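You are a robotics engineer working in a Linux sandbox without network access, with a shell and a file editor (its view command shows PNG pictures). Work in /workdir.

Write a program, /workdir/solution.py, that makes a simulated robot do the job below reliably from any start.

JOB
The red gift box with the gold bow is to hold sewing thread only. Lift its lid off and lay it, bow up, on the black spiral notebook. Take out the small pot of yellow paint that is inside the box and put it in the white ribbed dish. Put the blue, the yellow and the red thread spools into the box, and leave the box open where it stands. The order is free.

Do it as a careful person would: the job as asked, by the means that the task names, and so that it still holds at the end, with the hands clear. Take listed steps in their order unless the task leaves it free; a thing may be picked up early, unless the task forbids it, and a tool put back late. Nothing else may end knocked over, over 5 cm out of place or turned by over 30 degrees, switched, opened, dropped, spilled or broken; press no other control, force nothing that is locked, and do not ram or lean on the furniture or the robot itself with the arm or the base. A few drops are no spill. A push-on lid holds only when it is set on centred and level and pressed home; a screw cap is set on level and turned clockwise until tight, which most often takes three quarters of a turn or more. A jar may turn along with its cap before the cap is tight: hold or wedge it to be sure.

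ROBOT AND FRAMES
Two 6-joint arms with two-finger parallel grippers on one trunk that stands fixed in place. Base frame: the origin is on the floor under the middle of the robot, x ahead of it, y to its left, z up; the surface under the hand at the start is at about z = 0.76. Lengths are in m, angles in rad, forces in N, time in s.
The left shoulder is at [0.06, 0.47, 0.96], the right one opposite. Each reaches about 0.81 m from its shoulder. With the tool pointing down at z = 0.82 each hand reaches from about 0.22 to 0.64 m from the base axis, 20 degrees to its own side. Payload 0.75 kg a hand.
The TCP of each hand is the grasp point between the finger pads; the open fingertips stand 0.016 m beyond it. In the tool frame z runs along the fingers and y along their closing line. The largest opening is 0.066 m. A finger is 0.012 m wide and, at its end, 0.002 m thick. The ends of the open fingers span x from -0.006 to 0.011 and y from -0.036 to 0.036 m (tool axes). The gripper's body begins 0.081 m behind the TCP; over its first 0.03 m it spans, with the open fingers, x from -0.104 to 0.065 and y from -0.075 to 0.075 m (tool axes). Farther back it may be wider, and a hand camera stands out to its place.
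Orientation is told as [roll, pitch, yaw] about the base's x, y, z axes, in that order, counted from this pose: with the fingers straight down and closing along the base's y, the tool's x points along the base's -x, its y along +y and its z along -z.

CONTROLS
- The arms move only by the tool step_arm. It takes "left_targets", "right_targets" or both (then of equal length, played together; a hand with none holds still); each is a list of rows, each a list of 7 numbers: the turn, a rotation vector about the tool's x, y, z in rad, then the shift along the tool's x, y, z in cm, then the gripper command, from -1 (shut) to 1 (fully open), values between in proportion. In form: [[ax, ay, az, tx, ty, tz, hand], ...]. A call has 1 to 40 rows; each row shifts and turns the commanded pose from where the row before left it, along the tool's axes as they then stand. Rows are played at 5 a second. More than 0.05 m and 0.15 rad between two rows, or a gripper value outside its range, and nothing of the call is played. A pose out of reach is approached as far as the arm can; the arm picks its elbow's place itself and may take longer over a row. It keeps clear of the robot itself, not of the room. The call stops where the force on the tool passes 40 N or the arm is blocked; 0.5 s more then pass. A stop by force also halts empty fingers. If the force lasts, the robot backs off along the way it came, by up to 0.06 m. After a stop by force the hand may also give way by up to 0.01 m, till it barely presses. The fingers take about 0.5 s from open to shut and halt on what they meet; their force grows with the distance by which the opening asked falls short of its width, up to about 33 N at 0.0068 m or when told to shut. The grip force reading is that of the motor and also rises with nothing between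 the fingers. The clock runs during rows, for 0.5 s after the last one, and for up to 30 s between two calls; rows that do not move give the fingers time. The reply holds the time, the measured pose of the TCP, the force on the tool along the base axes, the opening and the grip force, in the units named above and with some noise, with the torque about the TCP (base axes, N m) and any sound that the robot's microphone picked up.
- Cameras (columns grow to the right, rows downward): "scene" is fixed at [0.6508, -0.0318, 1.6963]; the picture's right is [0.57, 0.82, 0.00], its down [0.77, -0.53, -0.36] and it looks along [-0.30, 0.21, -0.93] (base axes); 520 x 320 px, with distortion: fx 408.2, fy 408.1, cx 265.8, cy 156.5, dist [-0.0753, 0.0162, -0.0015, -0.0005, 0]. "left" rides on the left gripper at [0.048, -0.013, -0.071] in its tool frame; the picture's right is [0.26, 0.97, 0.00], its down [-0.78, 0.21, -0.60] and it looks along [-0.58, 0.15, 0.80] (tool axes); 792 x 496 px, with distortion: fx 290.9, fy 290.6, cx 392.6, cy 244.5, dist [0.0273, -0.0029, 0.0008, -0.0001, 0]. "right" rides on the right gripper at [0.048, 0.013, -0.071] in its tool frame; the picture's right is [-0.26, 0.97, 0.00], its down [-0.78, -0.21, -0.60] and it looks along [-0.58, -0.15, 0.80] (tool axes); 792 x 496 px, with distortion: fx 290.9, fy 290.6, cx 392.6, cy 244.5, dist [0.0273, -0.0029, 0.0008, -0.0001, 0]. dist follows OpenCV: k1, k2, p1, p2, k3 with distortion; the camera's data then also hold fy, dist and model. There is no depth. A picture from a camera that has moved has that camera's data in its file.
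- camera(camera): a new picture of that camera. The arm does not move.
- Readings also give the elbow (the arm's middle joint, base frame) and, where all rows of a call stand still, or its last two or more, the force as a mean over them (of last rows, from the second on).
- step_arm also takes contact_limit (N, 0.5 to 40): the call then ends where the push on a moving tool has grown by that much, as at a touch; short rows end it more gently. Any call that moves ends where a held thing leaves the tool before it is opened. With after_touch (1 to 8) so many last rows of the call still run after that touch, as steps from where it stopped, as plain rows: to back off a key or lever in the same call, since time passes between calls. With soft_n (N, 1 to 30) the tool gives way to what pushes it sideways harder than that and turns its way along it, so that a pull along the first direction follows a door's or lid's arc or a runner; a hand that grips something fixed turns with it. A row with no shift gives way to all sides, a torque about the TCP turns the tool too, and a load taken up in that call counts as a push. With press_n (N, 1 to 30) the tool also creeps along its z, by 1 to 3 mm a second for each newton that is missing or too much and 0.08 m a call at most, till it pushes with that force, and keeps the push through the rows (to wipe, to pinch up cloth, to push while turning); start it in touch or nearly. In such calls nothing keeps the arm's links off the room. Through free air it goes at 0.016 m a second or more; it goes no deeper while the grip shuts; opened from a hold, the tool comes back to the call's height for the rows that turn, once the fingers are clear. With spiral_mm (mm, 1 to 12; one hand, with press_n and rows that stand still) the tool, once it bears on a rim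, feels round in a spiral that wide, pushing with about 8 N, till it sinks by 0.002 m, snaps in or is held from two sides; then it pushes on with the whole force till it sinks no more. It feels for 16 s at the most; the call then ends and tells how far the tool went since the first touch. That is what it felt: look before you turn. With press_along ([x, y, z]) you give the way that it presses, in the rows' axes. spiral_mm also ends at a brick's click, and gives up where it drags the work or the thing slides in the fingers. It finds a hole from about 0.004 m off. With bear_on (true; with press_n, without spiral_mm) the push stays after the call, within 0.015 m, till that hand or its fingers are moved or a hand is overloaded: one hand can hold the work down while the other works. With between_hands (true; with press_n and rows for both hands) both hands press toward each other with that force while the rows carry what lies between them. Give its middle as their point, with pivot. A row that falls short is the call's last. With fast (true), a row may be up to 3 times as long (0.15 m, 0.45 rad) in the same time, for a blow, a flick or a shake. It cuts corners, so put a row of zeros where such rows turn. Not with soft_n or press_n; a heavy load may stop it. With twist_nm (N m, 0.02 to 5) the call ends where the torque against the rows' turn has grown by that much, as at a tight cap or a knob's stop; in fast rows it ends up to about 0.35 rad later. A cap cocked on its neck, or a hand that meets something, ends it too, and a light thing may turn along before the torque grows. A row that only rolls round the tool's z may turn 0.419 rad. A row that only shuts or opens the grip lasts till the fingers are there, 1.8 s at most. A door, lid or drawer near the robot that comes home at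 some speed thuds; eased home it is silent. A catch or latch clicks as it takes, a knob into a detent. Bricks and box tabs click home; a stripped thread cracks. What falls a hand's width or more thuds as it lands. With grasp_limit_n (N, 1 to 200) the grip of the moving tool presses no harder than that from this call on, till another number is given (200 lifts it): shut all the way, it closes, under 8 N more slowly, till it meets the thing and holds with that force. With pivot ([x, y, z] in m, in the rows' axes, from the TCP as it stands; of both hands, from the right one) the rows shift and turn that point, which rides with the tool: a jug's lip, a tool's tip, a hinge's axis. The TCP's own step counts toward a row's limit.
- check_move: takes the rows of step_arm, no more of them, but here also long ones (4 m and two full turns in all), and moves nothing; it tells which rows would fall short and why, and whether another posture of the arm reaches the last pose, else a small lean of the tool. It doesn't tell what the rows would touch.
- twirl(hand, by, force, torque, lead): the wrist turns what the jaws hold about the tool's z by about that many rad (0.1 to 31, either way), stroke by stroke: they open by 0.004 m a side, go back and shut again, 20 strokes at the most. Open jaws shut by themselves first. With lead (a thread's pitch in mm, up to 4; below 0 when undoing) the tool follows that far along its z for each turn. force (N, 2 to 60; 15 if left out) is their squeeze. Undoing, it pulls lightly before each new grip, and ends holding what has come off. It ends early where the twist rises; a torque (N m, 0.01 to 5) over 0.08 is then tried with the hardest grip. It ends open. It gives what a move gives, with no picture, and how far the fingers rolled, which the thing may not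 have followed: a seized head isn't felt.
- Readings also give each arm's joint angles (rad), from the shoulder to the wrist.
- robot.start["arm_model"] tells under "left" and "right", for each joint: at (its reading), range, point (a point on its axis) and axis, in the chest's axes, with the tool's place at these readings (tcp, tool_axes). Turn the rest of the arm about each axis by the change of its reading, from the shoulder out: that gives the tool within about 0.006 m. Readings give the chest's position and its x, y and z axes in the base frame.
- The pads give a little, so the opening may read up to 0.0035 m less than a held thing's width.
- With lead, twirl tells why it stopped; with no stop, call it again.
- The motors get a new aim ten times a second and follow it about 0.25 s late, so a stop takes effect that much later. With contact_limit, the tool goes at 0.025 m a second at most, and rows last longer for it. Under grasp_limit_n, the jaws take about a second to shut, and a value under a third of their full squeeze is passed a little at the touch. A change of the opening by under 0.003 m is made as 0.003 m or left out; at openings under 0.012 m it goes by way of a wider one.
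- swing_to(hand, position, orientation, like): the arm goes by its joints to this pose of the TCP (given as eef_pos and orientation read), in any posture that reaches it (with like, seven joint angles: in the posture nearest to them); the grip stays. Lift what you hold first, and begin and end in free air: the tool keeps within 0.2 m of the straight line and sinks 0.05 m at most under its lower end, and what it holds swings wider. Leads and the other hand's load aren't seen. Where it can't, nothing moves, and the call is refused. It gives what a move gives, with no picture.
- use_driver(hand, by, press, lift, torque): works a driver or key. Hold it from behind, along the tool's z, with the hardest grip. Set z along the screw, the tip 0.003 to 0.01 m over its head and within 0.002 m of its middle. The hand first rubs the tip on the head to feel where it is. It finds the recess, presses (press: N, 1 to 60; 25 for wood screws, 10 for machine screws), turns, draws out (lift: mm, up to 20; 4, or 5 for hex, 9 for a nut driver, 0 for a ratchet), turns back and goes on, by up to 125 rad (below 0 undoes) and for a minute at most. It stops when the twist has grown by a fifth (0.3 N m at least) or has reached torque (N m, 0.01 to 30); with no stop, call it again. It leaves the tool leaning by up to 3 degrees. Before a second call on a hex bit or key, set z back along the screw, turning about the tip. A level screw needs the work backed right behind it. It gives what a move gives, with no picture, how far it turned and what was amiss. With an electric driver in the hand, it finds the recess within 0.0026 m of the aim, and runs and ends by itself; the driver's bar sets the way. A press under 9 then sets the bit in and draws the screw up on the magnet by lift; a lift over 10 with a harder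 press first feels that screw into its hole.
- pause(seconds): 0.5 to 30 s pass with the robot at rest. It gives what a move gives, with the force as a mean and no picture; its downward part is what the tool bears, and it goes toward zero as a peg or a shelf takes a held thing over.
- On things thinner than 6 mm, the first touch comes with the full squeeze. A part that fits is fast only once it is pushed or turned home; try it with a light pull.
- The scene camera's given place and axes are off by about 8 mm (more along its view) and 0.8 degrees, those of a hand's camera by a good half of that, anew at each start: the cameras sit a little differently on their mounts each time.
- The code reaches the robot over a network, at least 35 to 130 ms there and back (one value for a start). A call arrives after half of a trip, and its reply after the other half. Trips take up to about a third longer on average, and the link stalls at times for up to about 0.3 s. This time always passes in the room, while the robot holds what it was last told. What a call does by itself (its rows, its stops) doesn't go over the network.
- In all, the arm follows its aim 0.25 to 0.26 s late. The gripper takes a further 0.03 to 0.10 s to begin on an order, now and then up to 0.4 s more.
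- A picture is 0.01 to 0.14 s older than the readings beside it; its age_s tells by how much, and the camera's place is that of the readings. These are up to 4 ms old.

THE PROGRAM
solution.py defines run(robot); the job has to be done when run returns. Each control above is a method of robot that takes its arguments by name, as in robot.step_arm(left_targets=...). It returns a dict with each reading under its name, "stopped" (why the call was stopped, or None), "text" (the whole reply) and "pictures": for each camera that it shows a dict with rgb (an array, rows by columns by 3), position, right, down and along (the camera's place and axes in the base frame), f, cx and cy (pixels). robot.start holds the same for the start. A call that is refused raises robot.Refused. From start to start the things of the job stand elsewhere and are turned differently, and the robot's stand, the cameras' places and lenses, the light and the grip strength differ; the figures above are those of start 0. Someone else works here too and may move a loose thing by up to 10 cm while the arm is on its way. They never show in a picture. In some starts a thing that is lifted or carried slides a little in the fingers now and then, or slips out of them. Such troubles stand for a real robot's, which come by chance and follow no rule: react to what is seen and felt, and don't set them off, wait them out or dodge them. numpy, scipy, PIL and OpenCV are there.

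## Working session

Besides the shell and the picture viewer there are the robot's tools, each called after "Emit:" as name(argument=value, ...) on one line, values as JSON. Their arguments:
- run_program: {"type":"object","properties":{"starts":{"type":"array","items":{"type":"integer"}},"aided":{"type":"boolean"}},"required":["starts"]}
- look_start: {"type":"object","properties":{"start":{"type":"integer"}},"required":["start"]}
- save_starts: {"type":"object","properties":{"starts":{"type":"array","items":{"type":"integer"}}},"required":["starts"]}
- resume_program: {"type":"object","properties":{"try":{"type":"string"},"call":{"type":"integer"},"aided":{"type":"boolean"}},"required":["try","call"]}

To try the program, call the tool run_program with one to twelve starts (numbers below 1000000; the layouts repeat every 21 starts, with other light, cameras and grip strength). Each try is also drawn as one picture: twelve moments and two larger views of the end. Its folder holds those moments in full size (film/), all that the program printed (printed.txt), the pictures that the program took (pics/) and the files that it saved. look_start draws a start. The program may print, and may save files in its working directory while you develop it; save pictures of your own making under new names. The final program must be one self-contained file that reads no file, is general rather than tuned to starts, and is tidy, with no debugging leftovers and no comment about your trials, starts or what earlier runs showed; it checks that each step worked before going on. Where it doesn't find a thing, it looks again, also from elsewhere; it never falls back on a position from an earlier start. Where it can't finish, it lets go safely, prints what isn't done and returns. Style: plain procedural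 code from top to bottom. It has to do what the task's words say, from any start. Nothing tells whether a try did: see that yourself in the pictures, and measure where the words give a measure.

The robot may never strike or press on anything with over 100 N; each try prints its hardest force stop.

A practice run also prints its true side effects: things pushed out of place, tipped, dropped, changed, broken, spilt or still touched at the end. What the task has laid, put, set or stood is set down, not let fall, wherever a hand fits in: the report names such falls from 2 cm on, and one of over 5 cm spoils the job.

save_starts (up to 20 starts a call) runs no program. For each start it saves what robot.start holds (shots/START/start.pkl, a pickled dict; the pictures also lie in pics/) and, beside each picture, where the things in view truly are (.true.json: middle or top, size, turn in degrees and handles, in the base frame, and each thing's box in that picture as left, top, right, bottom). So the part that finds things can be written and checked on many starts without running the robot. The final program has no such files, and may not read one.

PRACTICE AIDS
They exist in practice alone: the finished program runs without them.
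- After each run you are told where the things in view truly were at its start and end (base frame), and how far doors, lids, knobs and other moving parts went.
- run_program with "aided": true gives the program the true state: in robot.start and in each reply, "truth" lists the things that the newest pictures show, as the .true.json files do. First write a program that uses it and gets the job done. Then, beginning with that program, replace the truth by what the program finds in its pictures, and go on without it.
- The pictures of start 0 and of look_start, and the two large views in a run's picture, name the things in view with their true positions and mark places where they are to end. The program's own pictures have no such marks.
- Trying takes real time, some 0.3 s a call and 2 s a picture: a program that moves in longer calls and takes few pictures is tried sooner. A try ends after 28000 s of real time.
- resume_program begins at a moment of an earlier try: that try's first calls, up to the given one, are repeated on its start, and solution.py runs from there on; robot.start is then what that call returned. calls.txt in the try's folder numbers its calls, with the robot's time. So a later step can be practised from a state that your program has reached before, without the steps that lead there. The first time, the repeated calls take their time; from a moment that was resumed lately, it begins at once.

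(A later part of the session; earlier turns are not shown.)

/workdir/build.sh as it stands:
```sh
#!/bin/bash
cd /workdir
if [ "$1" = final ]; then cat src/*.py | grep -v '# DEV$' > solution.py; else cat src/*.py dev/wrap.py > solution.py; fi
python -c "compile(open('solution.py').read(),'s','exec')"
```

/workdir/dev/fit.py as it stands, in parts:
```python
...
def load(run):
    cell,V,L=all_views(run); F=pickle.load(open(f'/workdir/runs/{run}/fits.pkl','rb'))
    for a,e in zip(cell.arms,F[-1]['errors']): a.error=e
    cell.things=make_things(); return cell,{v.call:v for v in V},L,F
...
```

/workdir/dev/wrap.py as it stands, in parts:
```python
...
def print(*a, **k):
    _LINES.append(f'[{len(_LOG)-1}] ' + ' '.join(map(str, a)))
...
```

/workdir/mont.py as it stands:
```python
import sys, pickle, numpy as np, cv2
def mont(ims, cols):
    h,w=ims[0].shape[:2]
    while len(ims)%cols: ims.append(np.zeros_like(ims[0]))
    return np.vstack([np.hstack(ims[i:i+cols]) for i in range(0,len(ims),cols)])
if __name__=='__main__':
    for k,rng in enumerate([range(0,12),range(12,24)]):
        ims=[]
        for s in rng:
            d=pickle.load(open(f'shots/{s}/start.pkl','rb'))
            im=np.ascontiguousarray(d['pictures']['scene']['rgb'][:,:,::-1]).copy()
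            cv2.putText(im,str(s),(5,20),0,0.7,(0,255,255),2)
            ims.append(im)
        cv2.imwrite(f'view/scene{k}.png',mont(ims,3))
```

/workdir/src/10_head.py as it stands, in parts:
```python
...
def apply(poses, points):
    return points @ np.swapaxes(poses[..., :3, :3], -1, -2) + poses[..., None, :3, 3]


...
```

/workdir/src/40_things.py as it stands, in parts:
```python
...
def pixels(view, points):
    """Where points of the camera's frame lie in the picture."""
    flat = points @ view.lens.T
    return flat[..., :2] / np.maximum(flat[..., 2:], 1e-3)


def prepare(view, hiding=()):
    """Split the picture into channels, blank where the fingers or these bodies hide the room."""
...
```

Emit:
run_program(starts=[42,44,46,48,50,52], aided=true)

```text
start 42: the program ran to its end; ended at 825 s after 474 calls; force stops 0; side effects: none; picture: runs/014_start42/film.png
truly, at the start (base frame, m): box lid middle [0.5, 0.1, 0.857], turned -90.0 degrees; sketchbook middle [0.5, 0.29, 0.766], turned -90.0 degrees; bead dish top [0.55, -0.04, 0.768], turned -90.0 degrees; thread spool middle [0.403, -0.119, 0.781], turned 126.0 degrees; thread spool middle [0.412, -0.024, 0.781], turned 156.0 degrees; thread spool middle [0.381, 0.127, 0.781], turned -35.0 degrees; moss bag middle [0.339, -0.25, 0.77]; spare gift box middle [0.5, 0.1, 0.808], turned -90.0 degrees; bead dish middle [0.55, -0.04, 0.783], turned -90.0 degrees; display base middle [0.55, -0.135, 0.766], turned -90.0 degrees
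truly, at the end (base frame, m): box lid middle [0.499, 0.287, 0.799], turned -1.0 degrees; sketchbook middle [0.5, 0.29, 0.766], turned -90.0 degrees; yellow paint pot middle [0.551, -0.042, 0.789], turned -35.0 degrees; bead dish top [0.55, -0.04, 0.768], turned -90.0 degrees; thread spool middle [0.53, 0.097, 0.785], turned 161.0 degrees; spare box top [0.499, 0.099, 0.764], turned -90.0 degrees; thread spool middle [0.499, 0.061, 0.785], turned 156.0 degrees; thread spool middle [0.48, 0.129, 0.785], turned -105.0 degrees; moss bag middle [0.339, -0.25, 0.77]; silicone finger cap middle [0.548, 0.408, 0.767], turned 161.0 degrees; silicone finger cap middle [0.6, 0.423, 0.767], turned -137.0 degrees; paint rag middle [0.608, -0.367, 0.761], its own corners [[0.498, -0.274, 0.761], [0.513, -0.471, 0.761], [0.711, -0.457, 0.761], [0.696, -0.26, 0.761]], 100% lying open
truly, parts that move: doll head turns from 0 (shut) to 90 (open) degrees: 0 at the start, 0 to 0 on the way, 0 at the end; doll right arm turns from 0 (shut) to 60 (open) degrees: -0 at the start, -0 to -0 on the way, -0 at the end; glue gun trigger turns from 0 (shut) to 17 (open) degrees: -0 at the start, -0 to -0 on the way, -0 at the end; glue gun switch slides from 0 (shut) to 8 (open) mm: 8 at the start, 8 to 8 on the way, 8 at the end; glue gun stand turns from 70 (shut) to 0 (open) degrees: 0 at the start, 0 to 0 on the way, 0 at the end
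[-1] PLAN {'pot': 0.28, 'blue spool': 0.74, 'red spool': 0.78} {}
[105] MADE-UP DROP pot [0.401 0.039 0.917]
[105] Trouble: the left arm stopped: the held thing left the tool.
[261] MADE-UP DROP blue spool [0.342 0.016 0.845]
[261] Trouble: the right arm stopped: the held thing left the tool.
[386] MADE-UP DROP red spool [0.5   0.123 0.912]
[386] Trouble: the left arm stopped: the held thing left the tool.

start 44: the program ran to its end; ended at 971 s after 424 calls; force stops 0; side effects: spare box lid was dropped, not set down; box lid was let fall 11 cm into its place; picture: runs/014_start44/film.png
truly, at the start (base frame, m): box lid middle [0.5, 0.1, 0.857], turned -90.0 degrees; sketchbook middle [0.364, 0.314, 0.766], turned -10.0 degrees; bead dish top [0.55, -0.04, 0.768], turned -90.0 degrees; thread spool middle [0.456, -0.065, 0.781], turned -104.0 degrees; thread spool middle [0.427, -0.12, 0.781], turned 80.0 degrees; thread spool middle [0.387, -0.059, 0.781], turned 44.0 degrees; moss bag middle [0.339, -0.25, 0.77]; spare gift box middle [0.5, 0.1, 0.808], turned -90.0 degrees; bead dish middle [0.55, -0.04, 0.783], turned -90.0 degrees; display base middle [0.55, -0.135, 0.766], turned -90.0 degrees
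truly, at the end (base frame, m): box lid middle [0.359, 0.295, 0.799], turned -18.0 degrees; sketchbook middle [0.364, 0.314, 0.766], turned -10.0 degrees; yellow paint pot middle [0.475, 0.059, 0.785], turned -92.0 degrees; bead dish top [0.55, -0.04, 0.768], turned -90.0 degrees; thread spool middle [0.456, -0.065, 0.781], turned -104.0 degrees; spare box top [0.502, 0.1, 0.764], turned -90.0 degrees; thread spool middle [0.427, -0.12, 0.781], turned 80.0 degrees; thread spool middle [0.387, -0.059, 0.781], turned 44.0 degrees; moss bag middle [0.339, -0.25, 0.77]; silicone finger cap middle [0.548, 0.408, 0.767], turned 161.0 degrees; silicone finger cap middle [0.6, 0.423, 0.767], turned -137.0 degrees; paint rag middle [0.608, -0.367, 0.761], its own corners [[0.498, -0.274, 0.761], [0.513, -0.471, 0.761], [0.711, -0.457, 0.761], [0.696, -0.26, 0.761]], 100% lying open
truly, parts that move: doll head turns from 0 (shut) to 90 (open) degrees: 0 at the start, 0 to 0 on the way, 0 at the end; glue gun trigger turns from 0 (shut) to 17 (open) degrees: -0 at the start, -0 to -0 on the way, -0 at the end; glue gun switch slides from 0 (shut) to 8 (open) mm: 8 at the start, 8 to 8 on the way, 8 at the end; glue gun stand turns from 70 (shut) to 0 (open) degrees: 0 at the start, 0 to 0 on the way, 0 at the end; loaded glue stick slides from 0 (shut) to 110 (open) mm: 0 at the start, 0 to 0 on the way, 0 at the end
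rm stopped: the held thing left the tool.
[162] Trouble: the pot is not where it was.
[234] Trouble: the pot is not where it was.
[306] Trouble: the pot is not where it was.
[348] Trouble: the pot is not where it was.
[420] Trouble: the pot is not where it was.
[424] Not done: the pot is not in its place, the dish.
[424] Not done: the blue spool is not in its place, the box.
[424] Not done: the yellow spool is not in its place, the box.
[424] Not done: the red spool is not in its place, the box.

start 46: the program ran to its end; ended at 588 s after 388 calls; force stops 0; side effects: none; picture: runs/014_start46/film.png
truly, at the start (base frame, m): box lid middle [0.5, 0.1, 0.857], turned -90.0 degrees; sketchbook middle [0.381, 0.264, 0.766], turned -90.0 degrees; bead dish top [0.55, -0.04, 0.768], turned -90.0 degrees; thread spool middle [0.372, 0.055, 0.781], turned -142.0 degrees; thread spool middle [0.363, -0.151, 0.781], turned 92.0 degrees; thread spool middle [0.342, -0.008, 0.781], turned 91.0 degrees; moss bag middle [0.339, -0.25, 0.77]; spare gift box middle [0.5, 0.1, 0.808], turned -90.0 degrees; bead dish middle [0.55, -0.04, 0.783], turned -90.0 degrees; display base middle [0.55, -0.135, 0.766], turned -90.0 degrees
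truly, at the end (base frame, m): box lid middle [0.381, 0.264, 0.799], turned 1.0 degrees; sketchbook middle [0.381, 0.264, 0.766], turned -90.0 degrees; yellow paint pot middle [0.546, -0.039, 0.789], turned -63.0 degrees; bead dish top [0.55, -0.04, 0.768], turned -90.0 degrees; thread spool middle [0.504, 0.109, 0.785], turned 108.0 degrees; spare box top [0.499, 0.1, 0.764], turned -90.0 degrees; thread spool middle [0.498, 0.068, 0.785], turned 78.0 degrees; thread spool middle [0.456, 0.117, 0.778], turned 177.0 degrees; moss bag middle [0.339, -0.25, 0.77]; silicone finger cap middle [0.548, 0.407, 0.767], turned 161.0 degrees; silicone finger cap middle [0.6, 0.423, 0.767], turned -137.0 degrees
truly, parts that move: doll head turns from 0 (shut) to 90 (open) degrees: 0 at the start, 0 to 0 on the way, 0 at the end; glue gun trigger turns from 0 (shut) to 17 (open) degrees: -0 at the start, -0 to -0 on the way, -0 at the end; glue gun switch slides from 0 (shut) to 8 (open) mm: 8 at the start, 8 to 8 on the way, 8 at the end; glue gun stand turns from 70 (shut) to 0 (open) degrees: 0 at the start, 0 to 0 on the way, 0 at the end
[-1] PLAN {'pot': 0.87, 'blue spool': 0.24, 'red spool': 0.84} {}
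[103] MADE-UP DROP pot [0.282 0.046 0.914]
[103] Trouble: the left arm stopped: the held thing left the tool.
[187] MADE-UP DROP blue spool [0.429 0.076 0.914]
[187] Trouble: the left arm stopped: the held thing left the tool.
[360] MADE-UP DROP red spool [0.524 0.1   0.92 ]
[360] Trouble: the left arm stopped: the held thing left the tool.

start 48: the program ran to its end; ended at 340 s after 191 calls; force stops 0; side effects: none; picture: runs/014_start48/film.png
truly, at the start (base frame, m): box lid middle [0.5, 0.15, 0.857], turned -90.0 degrees; sketchbook middle [0.435, 0.326, 0.766], turned -96.0 degrees; bead dish top [0.55, 0.01, 0.768], turned -90.0 degrees; thread spool middle [0.349, -0.001, 0.781], turned 18.0 degrees; thread spool middle [0.408, -0.003, 0.781], turned 84.0 degrees; thread spool middle [0.394, 0.078, 0.781], turned 20.0 degrees; moss bag middle [0.339, -0.2, 0.77]; spare gift box middle [0.5, 0.15, 0.808], turned -90.0 degrees; bead dish middle [0.55, 0.01, 0.783], turned -90.0 degrees; display base middle [0.55, -0.085, 0.766], turned -90.0 degrees
truly, at the end (base frame, m): box lid middle [0.436, 0.324, 0.799], turned -7.0 degrees; sketchbook middle [0.435, 0.326, 0.766], turned -96.0 degrees; yellow paint pot middle [0.412, 0.126, 0.781], turned -87.0 degrees; bead dish top [0.55, 0.01, 0.768], turned -90.0 degrees; thread spool middle [0.349, -0.001, 0.781], turned 18.0 degrees; spare box top [0.5, 0.148, 0.764], turned -91.0 degrees; thread spool middle [0.408, -0.003, 0.781], turned 84.0 degrees; thread spool middle [0.394, 0.078, 0.781], turned 20.0 degrees; moss bag middle [0.339, -0.2, 0.77]; yellow paint pot lid middle [0.392, 0.126, 0.781], turned -87.0 degrees; silicone finger cap middle [0.548, 0.457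, 0.767], turned 161.0 degrees; spare gift box middle [0.5, 0.148, 0.808], turned -91.0 degrees; silicone finger cap middle [0.6, 0.473, 0.767], turned -137.0 degrees
truly, parts that move: doll head turns from 0 (shut) to 90 (open) degrees: 0 at the start, 0 to 0 on the way, 0 at the end; glue gun trigger turns from 0 (shut) to 17 (open) degrees: -0 at the start, -0 to -0 on the way, -0 at the end; glue gun switch slides from 0 (shut) to 8 (open) mm: 8 at the start, 8 to 8 on the way, 8 at the end; glue gun stand turns from 70 (shut) to 0 (open) degrees: 0 at the start, 0 to 0 on the way, 0 at the end; doll left arm turns from 0 (shut) to 60 (open) degrees: -0 at the start, -0 to -0 on the way, -0 at the end
 Trouble: the left arm stopped: the held thing left the tool.
[166] Trouble: no hand gets at the pot.
[172] Trouble: no hand gets at the pot.
[178] Trouble: no hand gets at the pot.
[184] Trouble: no hand gets at the pot.
[190] Trouble: no hand gets at the pot.
[191] Not done: the pot is not in its place, the dish.
[191] Not done: the blue spool is not in its place, the box.
[191] Not done: the yellow spool is not in its place, the box.
[191] Not done: the red spool is not in its place, the box.

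start 50: the program ran to its end; ended at 761 s after 356 calls; force stops 0; side effects: none; picture: runs/014_start50/film.png
truly, at the start (base frame, m): box lid middle [0.5, 0.1, 0.857], turned -90.0 degrees; sketchbook middle [0.508, 0.271, 0.766], turned 89.0 degrees; bead dish top [0.528, -0.025, 0.768], turned 90.0 degrees; thread spool middle [0.383, -0.052, 0.781], turned -65.0 degrees; thread spool middle [0.483, -0.214, 0.781], turned 178.0 degrees; thread spool middle [0.403, 0.039, 0.781], turned -103.0 degrees; spare gift box middle [0.5, 0.1, 0.808], turned -90.0 degrees; moss bag middle [0.339, -0.25, 0.77]; bead dish middle [0.528, -0.025, 0.783], turned 90.0 degrees; display base middle [0.55, -0.135, 0.766], turned -90.0 degrees
truly, at the end (base frame, m): box lid middle [0.508, 0.278, 0.799], turned -2.0 degrees; sketchbook middle [0.508, 0.271, 0.766], turned 89.0 degrees; yellow paint pot middle [0.471, 0.077, 0.785], turned -98.0 degrees; bead dish top [0.528, -0.025, 0.768], turned 90.0 degrees; thread spool middle [0.383, -0.052, 0.781], turned -65.0 degrees; spare box top [0.499, 0.1, 0.764], turned -90.0 degrees; thread spool middle [0.483, -0.214, 0.781], turned 178.0 degrees; thread spool middle [0.403, 0.039, 0.781], turned -103.0 degrees; moss bag middle [0.339, -0.25, 0.77]; silicone finger cap middle [0.548, 0.407, 0.767], turned 161.0 degrees; silicone finger cap middle [0.6, 0.423, 0.767], turned -137.0 degrees
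truly, parts that move: doll head turns from 0 (shut) to 90 (open) degrees: 0 at the start, 0 to 0 on the way, 0 at the end; doll right arm turns from 0 (shut) to 60 (open) degrees: -0 at the start, -0 to -0 on the way, -0 at the end; glue gun trigger turns from 0 (shut) to 17 (open) degrees: -0 at the start, -0 to -0 on the way, -0 at the end; glue gun switch slides from 0 (shut) to 8 (open) mm: 8 at the start, 8 to 8 on the way, 8 at the end; glue gun stand turns from 70 (shut) to 0 (open) degrees: 0 at the start, 0 to 0 on the way, 0 at the end
uble: the left arm stopped: the held thing left the tool.
[143] Trouble: no hand gets at the pot.
[213] Trouble: the pot is not where it was.
[253] Trouble: no hand gets at the pot.
[289] Trouble: no hand gets at the pot.
[355] Trouble: no hand gets at the pot.
[356] Not done: the pot is not in its place, the dish.
[356] Not done: the blue spool is not in its place, the box.
[356] Not done: the yellow spool is not in its place, the box.
[356] Not done: the red spool is not in its place, the box.

start 52: the program ran to its end; ended at 769 s after 424 calls; force stops 0; side effects: none; picture: runs/014_start52/film.png
truly, at the start (base frame, m): box lid middle [0.5, 0.1, 0.857], turned -90.0 degrees; sketchbook middle [0.5, 0.29, 0.766], turned -90.0 degrees; bead dish top [0.55, -0.04, 0.768], turned -90.0 degrees; thread spool middle [0.342, -0.03, 0.781], turned 169.0 degrees; thread spool middle [0.428, -0.156, 0.781], turned -81.0 degrees; thread spool middle [0.359, 0.042, 0.781], turned 172.0 degrees; moss bag middle [0.339, -0.25, 0.77]; bead dish middle [0.55, -0.04, 0.783], turned -90.0 degrees; display base middle [0.55, -0.135, 0.766], turned -90.0 degrees; spare gift box middle [0.5, 0.1, 0.808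], turned -90.0 degrees
truly, at the end (base frame, m): box lid middle [0.501, 0.297, 0.799], turned -2.0 degrees; sketchbook middle [0.5, 0.29, 0.766], turned -90.0 degrees; yellow paint pot middle [0.274, 0.072, 0.781], turned -124.0 degrees; bead dish top [0.55, -0.04, 0.768], turned -90.0 degrees; thread spool middle [0.342, -0.03, 0.781], turned 169.0 degrees; spare box top [0.5, 0.098, 0.764], turned -91.0 degrees; thread spool middle [0.428, -0.156, 0.781], turned -81.0 degrees; thread spool middle [0.361, 0.04, 0.781], turned 172.0 degrees; moss bag middle [0.339, -0.25, 0.77]; silicone finger cap middle [0.548, 0.407, 0.767], turned 161.0 degrees; yellow paint pot lid middle [0.258, 0.084, 0.781], turned -124.0 degrees; silicone finger cap middle [0.6, 0.423, 0.767], turned -137.0 degrees; paint rag middle [0.608, -0.367, 0.761], its own corners [[0.498, -0.274, 0.761], [0.513, -0.471, 0.761], [0.711, -0.457, 0.761], [0.696, -0.26, 0.761]], 100% lying open
truly, parts that move: doll head turns from 0 (shut) to 90 (open) degrees: 0 at the start, 0 to 0 on the way, 0 at the end; glue gun trigger turns from 0 (shut) to 17 (open) degrees: -0 at the start, -0 to -0 on the way, -0 at the end; glue gun switch slides from 0 (shut) to 8 (open) mm: 8 at the start, 8 to 8 on the way, 8 at the end; glue gun stand turns from 70 (shut) to 0 (open) degrees: 0 at the start, 0 to 0 on the way, 0 at the end; loaded glue stick slides from 0 (shut) to 110 (open) mm: 0 at the start, 0 to 0 on the way, 0 at the end
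something is in the way down to the pot.
[276] Trouble: the fingers did not close on the pot.
[334] Trouble: something is in the way down to the pot.
[392] Trouble: something is in the way down to the pot.
[419] Trouble: something is in the way down to the pot.
[424] Not done: the pot is not in its place, the dish.
[424] Not done: the blue spool is not in its place, the box.
[424] Not done: the yellow spool is not in its place, the box.
[424] Not done: the red spool is not in its place, the box.
```

```bash
cd /workdir; for s in 44 48; do echo == $s; sed -n '/MADE-UP DROP pot/,$p' runs/014_start$s/notes.txt | cut -c1-130 | head -32; done
```

```text
== 44
[90] MADE-UP DROP pot [0.408 0.043 0.919]
[90]  . stopped the held thing left the tool reach 0.548
[90] Trouble: the left arm stopped: the held thing left the tool.
[99]  . search pot 1 3 [0.4134 0.0362 0.9064] tilt 2 sure 0.21
[99]  . search pot 6 3 [0.5078 0.0551 0.7928] tilt 0 sure 0.41
[99]  . search pot 6 3 [0.5035 0.0259 0.7814] tilt 90 sure 0.56
[129]  . search pot 1 14 [0.4    0.0337 0.899 ] tilt 2 sure 0.17
[129]  . search pot 6 14 [ 0.4358 -0.1183  0.7848] tilt 0 sure 0.32
[129]  . search pot 6 14 [0.5277 0.184  0.7861] tilt 90 sure 0.54
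[159]  . search pot 1 14 [0.3968 0.0384 0.9078] tilt 2 sure 0.27
[159]  . search pot 6 14 [ 0.4365 -0.1193  0.7845] tilt 0 sure 0.34
[159]  . search pot 6 14 [0.6311 0.5124 0.7837] tilt 90 sure 0.65
[159]  . plan pot left spare 0.004 tilt 54 hold 0.0050
[162]  . glance pot [4.1 3.4 0.1] sure 0.17
[162] Trouble: the pot is not where it was.
[171]  . search pot 1 3 [0.6325 0.5144 0.7852] tilt 90 sure 0.15
[171]  . search pot 6 3 [0.5426 0.544  0.7853] tilt 0 sure 0.42
[171]  . search pot 6 3 [0.7089 0.3355 0.7857] tilt 90 sure 0.49
[201]  . search pot 1 14 [0.6283 0.5207 0.79  ] tilt 90 sure 0.23
[201]  . search pot 6 14 [ 0.4338 -0.1159  0.7838] tilt 0 sure 0.32
[201]  . search pot 6 14 [ 0.4634 -0.1039  0.7843] tilt 90 sure 0.50
[231]  . search pot 1 14 [0.626  0.5292 0.7909] tilt 90 sure 0.48
[231]  . plan pot left spare 0.004 tilt 54 hold 0.0050
[234]  . glance pot [-0.4 -0.6 -0. ] sure 0.14
[234] Trouble: the pot is not where it was.
[243]  . search pot 1 3 [0.625  0.526  0.7934] tilt 90 sure 0.14
[243]  . search pot 6 3 [0.5965 0.5246 0.7819] tilt 0 sure 0.30
[243]  . search pot 6 3 [0.7116 0.353  0.7858] tilt 90 sure 0.48
[273]  . search pot 1 14 [0.6297 0.5114 0.7872] tilt 90 sure 0.34
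[273]  . search pot 6 14 [ 0.4375 -0.1177  0.7807] tilt 0 sure 0.40
[273]  . search pot 6 14 [0.4883 0.0501 0.7829] tilt 90 sure 0.49
[303]  . search pot 1 14 [0.6189 0.5405 0.7967] tilt 90 sure 0.44
== 48
[158] MADE-UP DROP pot [0.392 0.094 0.924]
[158]  . stopped the held thing left the tool reach 0.521
[158] Trouble: the left arm stopped: the held thing left the tool.
[166]  . search pot 1 3 [0.3825 0.1003 0.907 ] tilt 0 sure 0.33
[166]  . search pot 6 3 [0.4548 0.1159 0.7826] tilt 0 sure 0.47
[166]  . search pot 6 3 [0.4117 0.1208 0.7805] tilt 90 sure 0.65
[166] Trouble: no hand gets at the pot.
[172]  . search pot 1 3 [0.411  0.1199 0.7818] tilt 90 sure 0.65
[172] Trouble: no hand gets at the pot.
[178]  . search pot 1 3 [0.4114 0.1198 0.7801] tilt 90 sure 0.67
[178] Trouble: no hand gets at the pot.
[184]  . search pot 1 3 [0.4115 0.1201 0.7799] tilt 90 sure 0.65
[184] Trouble: no hand gets at the pot.
[190]  . search pot 1 3 [0.4112 0.12   0.7802] tilt 90 sure 0.65
[190] Trouble: no hand gets at the pot.
[191] Not done: the pot is not in its place, the dish.
[191] Not done: the blue spool is not in its place, the box.
[191] Not done: the yellow spool is not in its place, the box.
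[191] Not done: the red spool is not in its place, the box.
```

```bash
cd /workdir; for s in 50 52; do echo == $s; sed -n '/MADE-UP DROP pot/,$p' runs/014_start$s/notes.txt | cut -c1-130 | head -36; done; cat dev/fit.py; cat dev/show.py
```

```text
== 50
[104] MADE-UP DROP pot [0.382 0.037 0.919]
[104]  . stopped the held thing left the tool reach 0.547
[104] Trouble: the left arm stopped: the held thing left the tool.
[113]  . search pot 1 3 [0.3726 0.0544 0.8985] tilt 2 sure 0.11
[113]  . search pot 6 3 [0.5104 0.0782 0.7895] tilt 0 sure 0.38
[113]  . search pot 6 3 [0.5097 0.0291 0.7841] tilt 90 sure 0.47
[143]  . search pot 1 14 [0.3745 0.0422 0.906 ] tilt 2 sure 0.15
[143]  . search pot 6 14 [0.4824 0.0779 0.7864] tilt 0 sure 0.55
[143]  . search pot 6 14 [0.4272 0.0666 0.7824] tilt 90 sure 0.64
[143] Trouble: no hand gets at the pot.
[149]  . search pot 1 3 [0.4224 0.0603 0.782 ] tilt 90 sure 0.10
[149]  . search pot 6 3 [0.5089 0.0844 0.7939] tilt 0 sure 0.47
[149]  . search pot 6 3 [0.5152 0.0603 0.7838] tilt 90 sure 0.57
[179]  . search pot 1 14 [0.4253 0.0675 0.7869] tilt 90 sure 0.24
[179]  . search pot 6 14 [0.4077 0.1607 0.7851] tilt 0 sure 0.49
[179]  . search pot 6 14 [0.4046 0.2232 0.782 ] tilt 90 sure 0.56
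[209]  . search pot 1 14 [0.4226 0.0508 0.7769] tilt 90 sure 0.45
[209]  . plan pot right spare 0.004 tilt -51 hold 0.0160
[213]  . glance pot [ 0.7  1.3 -0.1] sure 0.17
[213] Trouble: the pot is not where it was.
[223]  . search pot 1 3 [0.4227 0.053  0.7758] tilt 90 sure 0.10
[223]  . search pot 6 3 [0.5104 0.0731 0.791 ] tilt 0 sure 0.41
[223]  . search pot 6 3 [0.5248 0.0493 0.7828] tilt 90 sure 0.54
[253]  . search pot 1 14 [0.4238 0.0644 0.7869] tilt 90 sure 0.43
[253] Trouble: no hand gets at the pot.
[259]  . search pot 1 3 [0.4205 0.0616 0.7861] tilt 90 sure 0.10
[259]  . search pot 6 3 [0.5103 0.0861 0.7925] tilt 0 sure 0.46
[259]  . search pot 6 3 [0.5151 0.0612 0.7858] tilt 90 sure 0.60
[289]  . search pot 1 14 [0.4289 0.0696 0.7918] tilt 90 sure 0.45
[289] Trouble: no hand gets at the pot.
[295]  . search pot 1 3 [0.4184 0.064  0.7906] tilt 90 sure 0.10
[295]  . search pot 6 3 [0.5102 0.0785 0.7918] tilt 0 sure 0.41
[295]  . search pot 6 3 [0.517  0.0628 0.7839] tilt 90 sure 0.55
[325]  . search pot 1 14 [0.4374 0.0676 0.7933] tilt 90 sure 0.34
[325]  . search pot 6 14 [0.43   0.1832 0.7835] tilt 0 sure 0.50
[325]  . search pot 6 14 [ 0.5173 -0.0259  0.7808] tilt 90 sure 0.48
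== 52
[135] MADE-UP DROP pot [0.282 0.048 0.925]
[135]  . stopped the held thing left the tool reach 0.490
[135] Trouble: the left arm stopped: the held thing left the tool.
[143]  . search pot 1 3 [0.2738 0.0688 0.911 ] tilt 1 sure 0.19
[143]  . search pot 6 3 [0.2707 0.0785 0.7892] tilt 0 sure 0.45
[143]  . search pot 6 3 [0.2771 0.0789 0.7829] tilt 90 sure 0.57
[173]  . search pot 1 14 [0.2715 0.0501 0.9109] tilt 1 sure 0.17
[173]  . search pot 6 14 [0.2847 0.0816 0.7839] tilt 0 sure 0.46
[173]  . search pot 6 14 [0.2779 0.0717 0.7882] tilt 90 sure 0.53
[203]  . search pot 1 14 [0.266  0.05   0.9163] tilt 1 sure 0.40
[203]  . search pot 6 14 [0.2812 0.0842 0.7796] tilt 0 sure 0.63
[203]  . plan pot right home 0.004 tilt 27 hold 0.0160
[207]  . glance pot [1.9 1.8 0.1] sure 0.46
[215]  . glance pot [1.7 0.5 0.5] sure 0.36
[219] Trouble: something is in the way down to the pot.
[230]  . search pot 1 3 [0.2755 0.0802 0.7803] tilt 0 sure 0.40
[230]  . search pot 6 3 [0.2694 0.0838 0.7855] tilt 0 sure 0.41
[230]  . search pot 6 3 [0.2882 0.0669 0.7765] tilt 90 sure 0.58
[260]  . search pot 1 14 [0.2843 0.0839 0.7751] tilt 0 sure 0.62
[260]  . plan pot right home 0.004 tilt 27 hold 0.0160
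[264]  . glance pot [ 1.8  2.6 -0.3] sure 0.42
[272]  . glance pot [-1.7  0.3 -0.2] sure 0.34
[275]  . at grasp [-0.9 -1.5  0.7] [-0.5  0.   0.1]
[276]  . width 0.0476
[276] Trouble: the fingers did not close on the pot.
[288]  . search pot 1 3 [0.2742 0.0737 0.7804] tilt 0 sure 0.35
[288]  . search pot 6 3 [0.2904 0.063  0.7857] tilt 0 sure 0.41
[288]  . search pot 6 3 [0.2808 0.06   0.7805] tilt 90 sure 0.58
[318]  . search pot 1 14 [0.2828 0.0769 0.7784] tilt 0 sure 0.58
[318]  . plan pot right home 0.004 tilt 27 hold 0.0160
[322]  . glance pot [-1.9  1.4 -0. ] sure 0.45
[330]  . glance pot [ 0.6 -0.4 -0. ] sure 0.34
[334] Trouble: something is in the way down to the pot.
[345]  . search pot 1 3 [0.2781 0.0686 0.7768] tilt 0 sure 0.40
[345]  . search pot 6 3 [0.2916 0.0624 0.7819] tilt 0 sure 0.41
[345]  . search pot 6 3 [0.2809 0.0592 0.7803] tilt 90 sure 0.57
"""fit.py RUN "[(call,name),...]" : zoomed fits made at these calls; green = fit, red = start"""
import sys; sys.path.insert(0,'/workdir/dev')
from lib import *
def load(run):
    cell,V,L=all_views(run); F=pickle.load(open(f'/workdir/runs/{run}/fits.pkl','rb'))
    for a,e in zip(cell.arms,F[-1]['errors']): a.error=e
    cell.things=make_things(); return cell,{v.call:v for v in V},L,F
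if __name__=='__main__':
    ims=[]; size=int(sys.argv[3]) if len(sys.argv)>3 else 250
    cell,V,L,F=load(sys.argv[1])
    for at,name in eval(sys.argv[2]):
        f=[f for f in F if f['at']==at and f['name'].startswith(name)][0]; th=cell.things[f['name']]
        for c in f['calls'][:4]:
            v=prepare(V[c]); im=zoom(v,th,f['pose'],size,1.5); cv2.putText(im,str(c),(2,size-4),0,0.45,(0,255,255),1); ims.append(im)
    cv2.imwrite('/workdir/view/s.png',mont(ims,min(len(ims),1500//size)))
import sys; sys.path.insert(0,'/workdir/dev')
from lib import *
cell,V,L=all_views(sys.argv[1])
idx=eval(sys.argv[2]) if len(sys.argv)>2 else range(len(V))
sc=float(sys.argv[3]) if len(sys.argv)>3 else 0.5
ims=[]
for i in idx:
    im=cv2.resize(V[i].rgb[:,:,::-1],None,fx=sc,fy=sc,interpolation=cv2.INTER_AREA).copy()
    cv2.putText(im,f'{i} c{V[i].call} {V[i].arm.name[0]}',(4,16),0,0.5,(0,255,255),1); ims.append(im)
cv2.imwrite('/workdir/view/s.png',mont(ims,max(1,int(1600/(792*sc)))))
```

```bash
cd /workdir; sed -n 50,80p dev/lib.py; cat > dev/crop.py <<'EOF'
"""crop.py name "[(run,[calls])]" [size] [span]: crops round where the thing truly is (aided runs)"""
import sys; sys.path.insert(0,'/workdir/dev')
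from fit import *
name=sys.argv[1]; size=int(sys.argv[3]) if len(sys.argv)>3 else 220; span=float(sys.argv[4]) if len(sys.argv)>4 else 0.05; ims=[]
for run,calls in eval(sys.argv[2]):
    cell,V,L,F=load(run); cs=sorted(V)
    for c in calls:
        c=min(k for k in cs if k>=c); v=prepare(V[c])
        near=sorted(cs,key=lambda k:abs(k-c)+0.5*(k<c)); t=next(t for k in near for t in V[k].truth or [] if t['name']==name and 'centre' in t)
        X=apply(np.linalg.inv(v.camera),np.array([t['centre']])); u=pixels(v,X)[0]; r=span*v.lens[0,0]/X[0,2]; s=size/(2*r)
        im=cv2.warpAffine(v.rgb[:,:,::-1],np.array([[s,0,size/2-s*u[0]],[0,s,size/2-s*u[1]]]),(size,size),flags=cv2.INTER_CUBIC)
        cv2.putText(im,f'{run[-2:]}:{c}',(2,size-4),0,0.45,(0,255,255),1); ims.append(im)
    print(run,{k:x for k,x in t.items() if k!='box'})
cv2.imwrite('/workdir/view/s.png',mont(ims,min(len(ims),1400//size)))
EOF
python dev/crop.py "yellow paint pot" "[('014_start52',[138,140,142,205,214,229]),('014_start44',[94,96,98,110,120,124]),('014_start48',[161,163,165]),('014_start50',[108,110,112])]"
```

```text
    if name=='lid': c[2]-=0.0115
    if name=='pot': c[2]+=0.0015
    return frame(turn(np.radians(t['yaw'])*UP),c)
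NAMES={'box lid':'lid','sketchbook':'notebook','bead dish':'dish','spare gift box':'box','yellow paint pot':'pot','thread spool':'spool'}
def truths(views):
    out={}
    for v in views:
        for t in v.truth or []:
            if t['name'] in NAMES and 'centre' in t:
                n=NAMES[t['name']]; out[(n,)+(tuple(np.round(t['centre'][:2],2)) if n=='spool' else ())]=true_pose(t,n)
    return out
def draw(im,view,thing,pose,M=None,col=(0,255,0)):
    eye=pose[:3,:3].T@(view.camera[:3,3]-pose[:3,3])
    for e in thing.edges:
        f,b=(face@eye>np.sum(face*e.points,1) for face in e.faces)
        P=pixels(view,apply(np.linalg.inv(view.camera)@pose,e.points[f&~b]))
        if M is not None: P=M(P)
        for p in P:
            if np.abs(p).max()<5000: cv2.circle(im,(int(p[0]*16),int(p[1]*16)),16,col,-1,cv2.LINE_AA,4)
def zoom(view,thing,pose,out=200,k=1.7):
    c=apply(np.linalg.inv(view.camera),pose[None,:3,3])[0]; r=k*np.linalg.norm(thing.half[1:])*view.lens[0,0]/max(c[2],0.03); c=pixels(view,c)
    M=np.array([[2*r/out,0,c[0]-r],[0,2*r/out,c[1]-r]],float)
    im=cv2.warpAffine(np.ascontiguousarray(view.rgb[:,:,::-1]),M,(out,out),flags=cv2.INTER_CUBIC|cv2.WARP_INVERSE_MAP)
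    draw(im,view,thing,pose,lambda P:(P-c+r)*out/(2*r))
    cv2.putText(im,'%.2f'%match(thing,pose[None],view,0.0018)[0],(2,12),0,0.45,(0,255,255),1)
    return im
014_start52 {'name': 'yellow paint pot', 'centre': [0.276, 0.079, 0.781], 'size': [0.044, 0.044, 0.042], 'yaw': -124.0, 'tilt': 92, 'foot_top_z': [0.751, 0.812]}
014_start44 {'name': 'yellow paint pot', 'centre': [0.475, 0.059, 0.785], 'size': [0.044, 0.044, 0.042], 'yaw': -92.0, 'tilt': 92, 'foot_top_z': [0.761, 0.81]}
014_start48 {'name': 'yellow paint pot', 'centre': [0.412, 0.126, 0.781], 'size': [0.044, 0.044, 0.042], 'yaw': -87.0, 'tilt': 92, 'foot_top_z': [0.75, 0.813]}
014_start50 {'name': 'yellow paint pot', 'centre': [0.471, 0.077, 0.785], 'size': [0.044, 0.044, 0.042], 'yaw': -98.0, 'tilt': 92, 'foot_top_z': [0.755, 0.816]}
```

View /workdir/view/s.png

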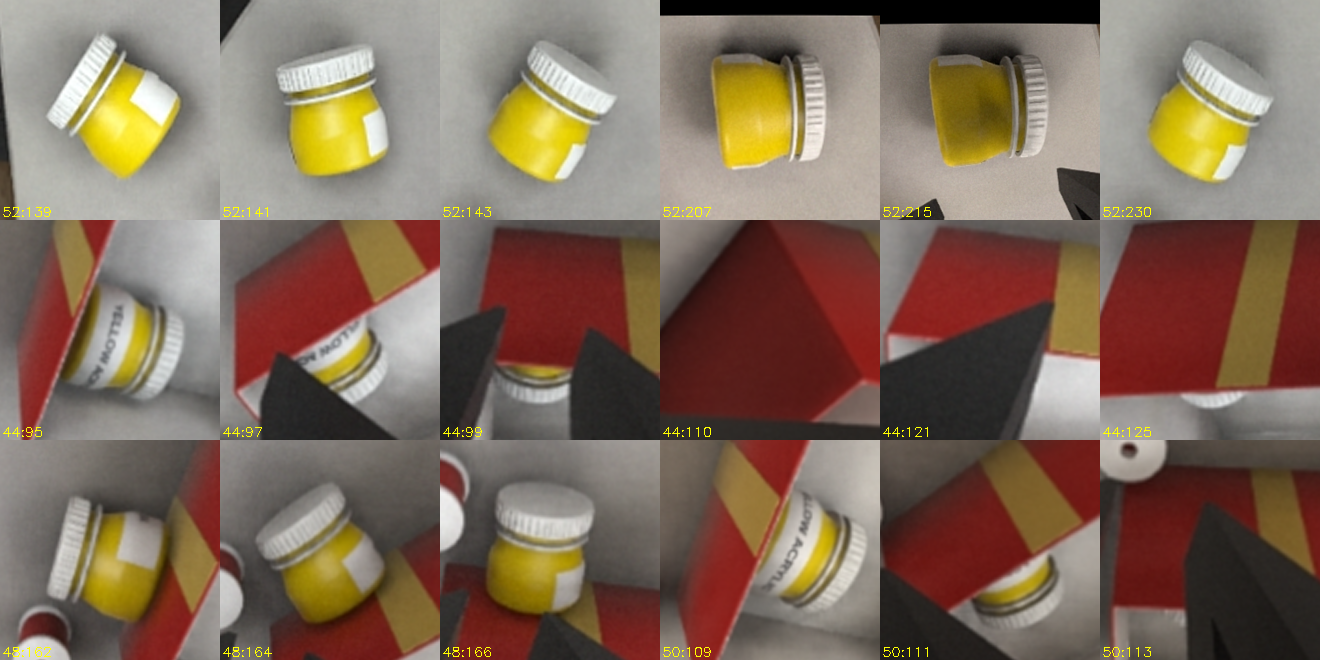

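```bash
cd /workdir; ./build.sh; cmp solution.py dev/solution_013.py && echo same
```

```text
same
```

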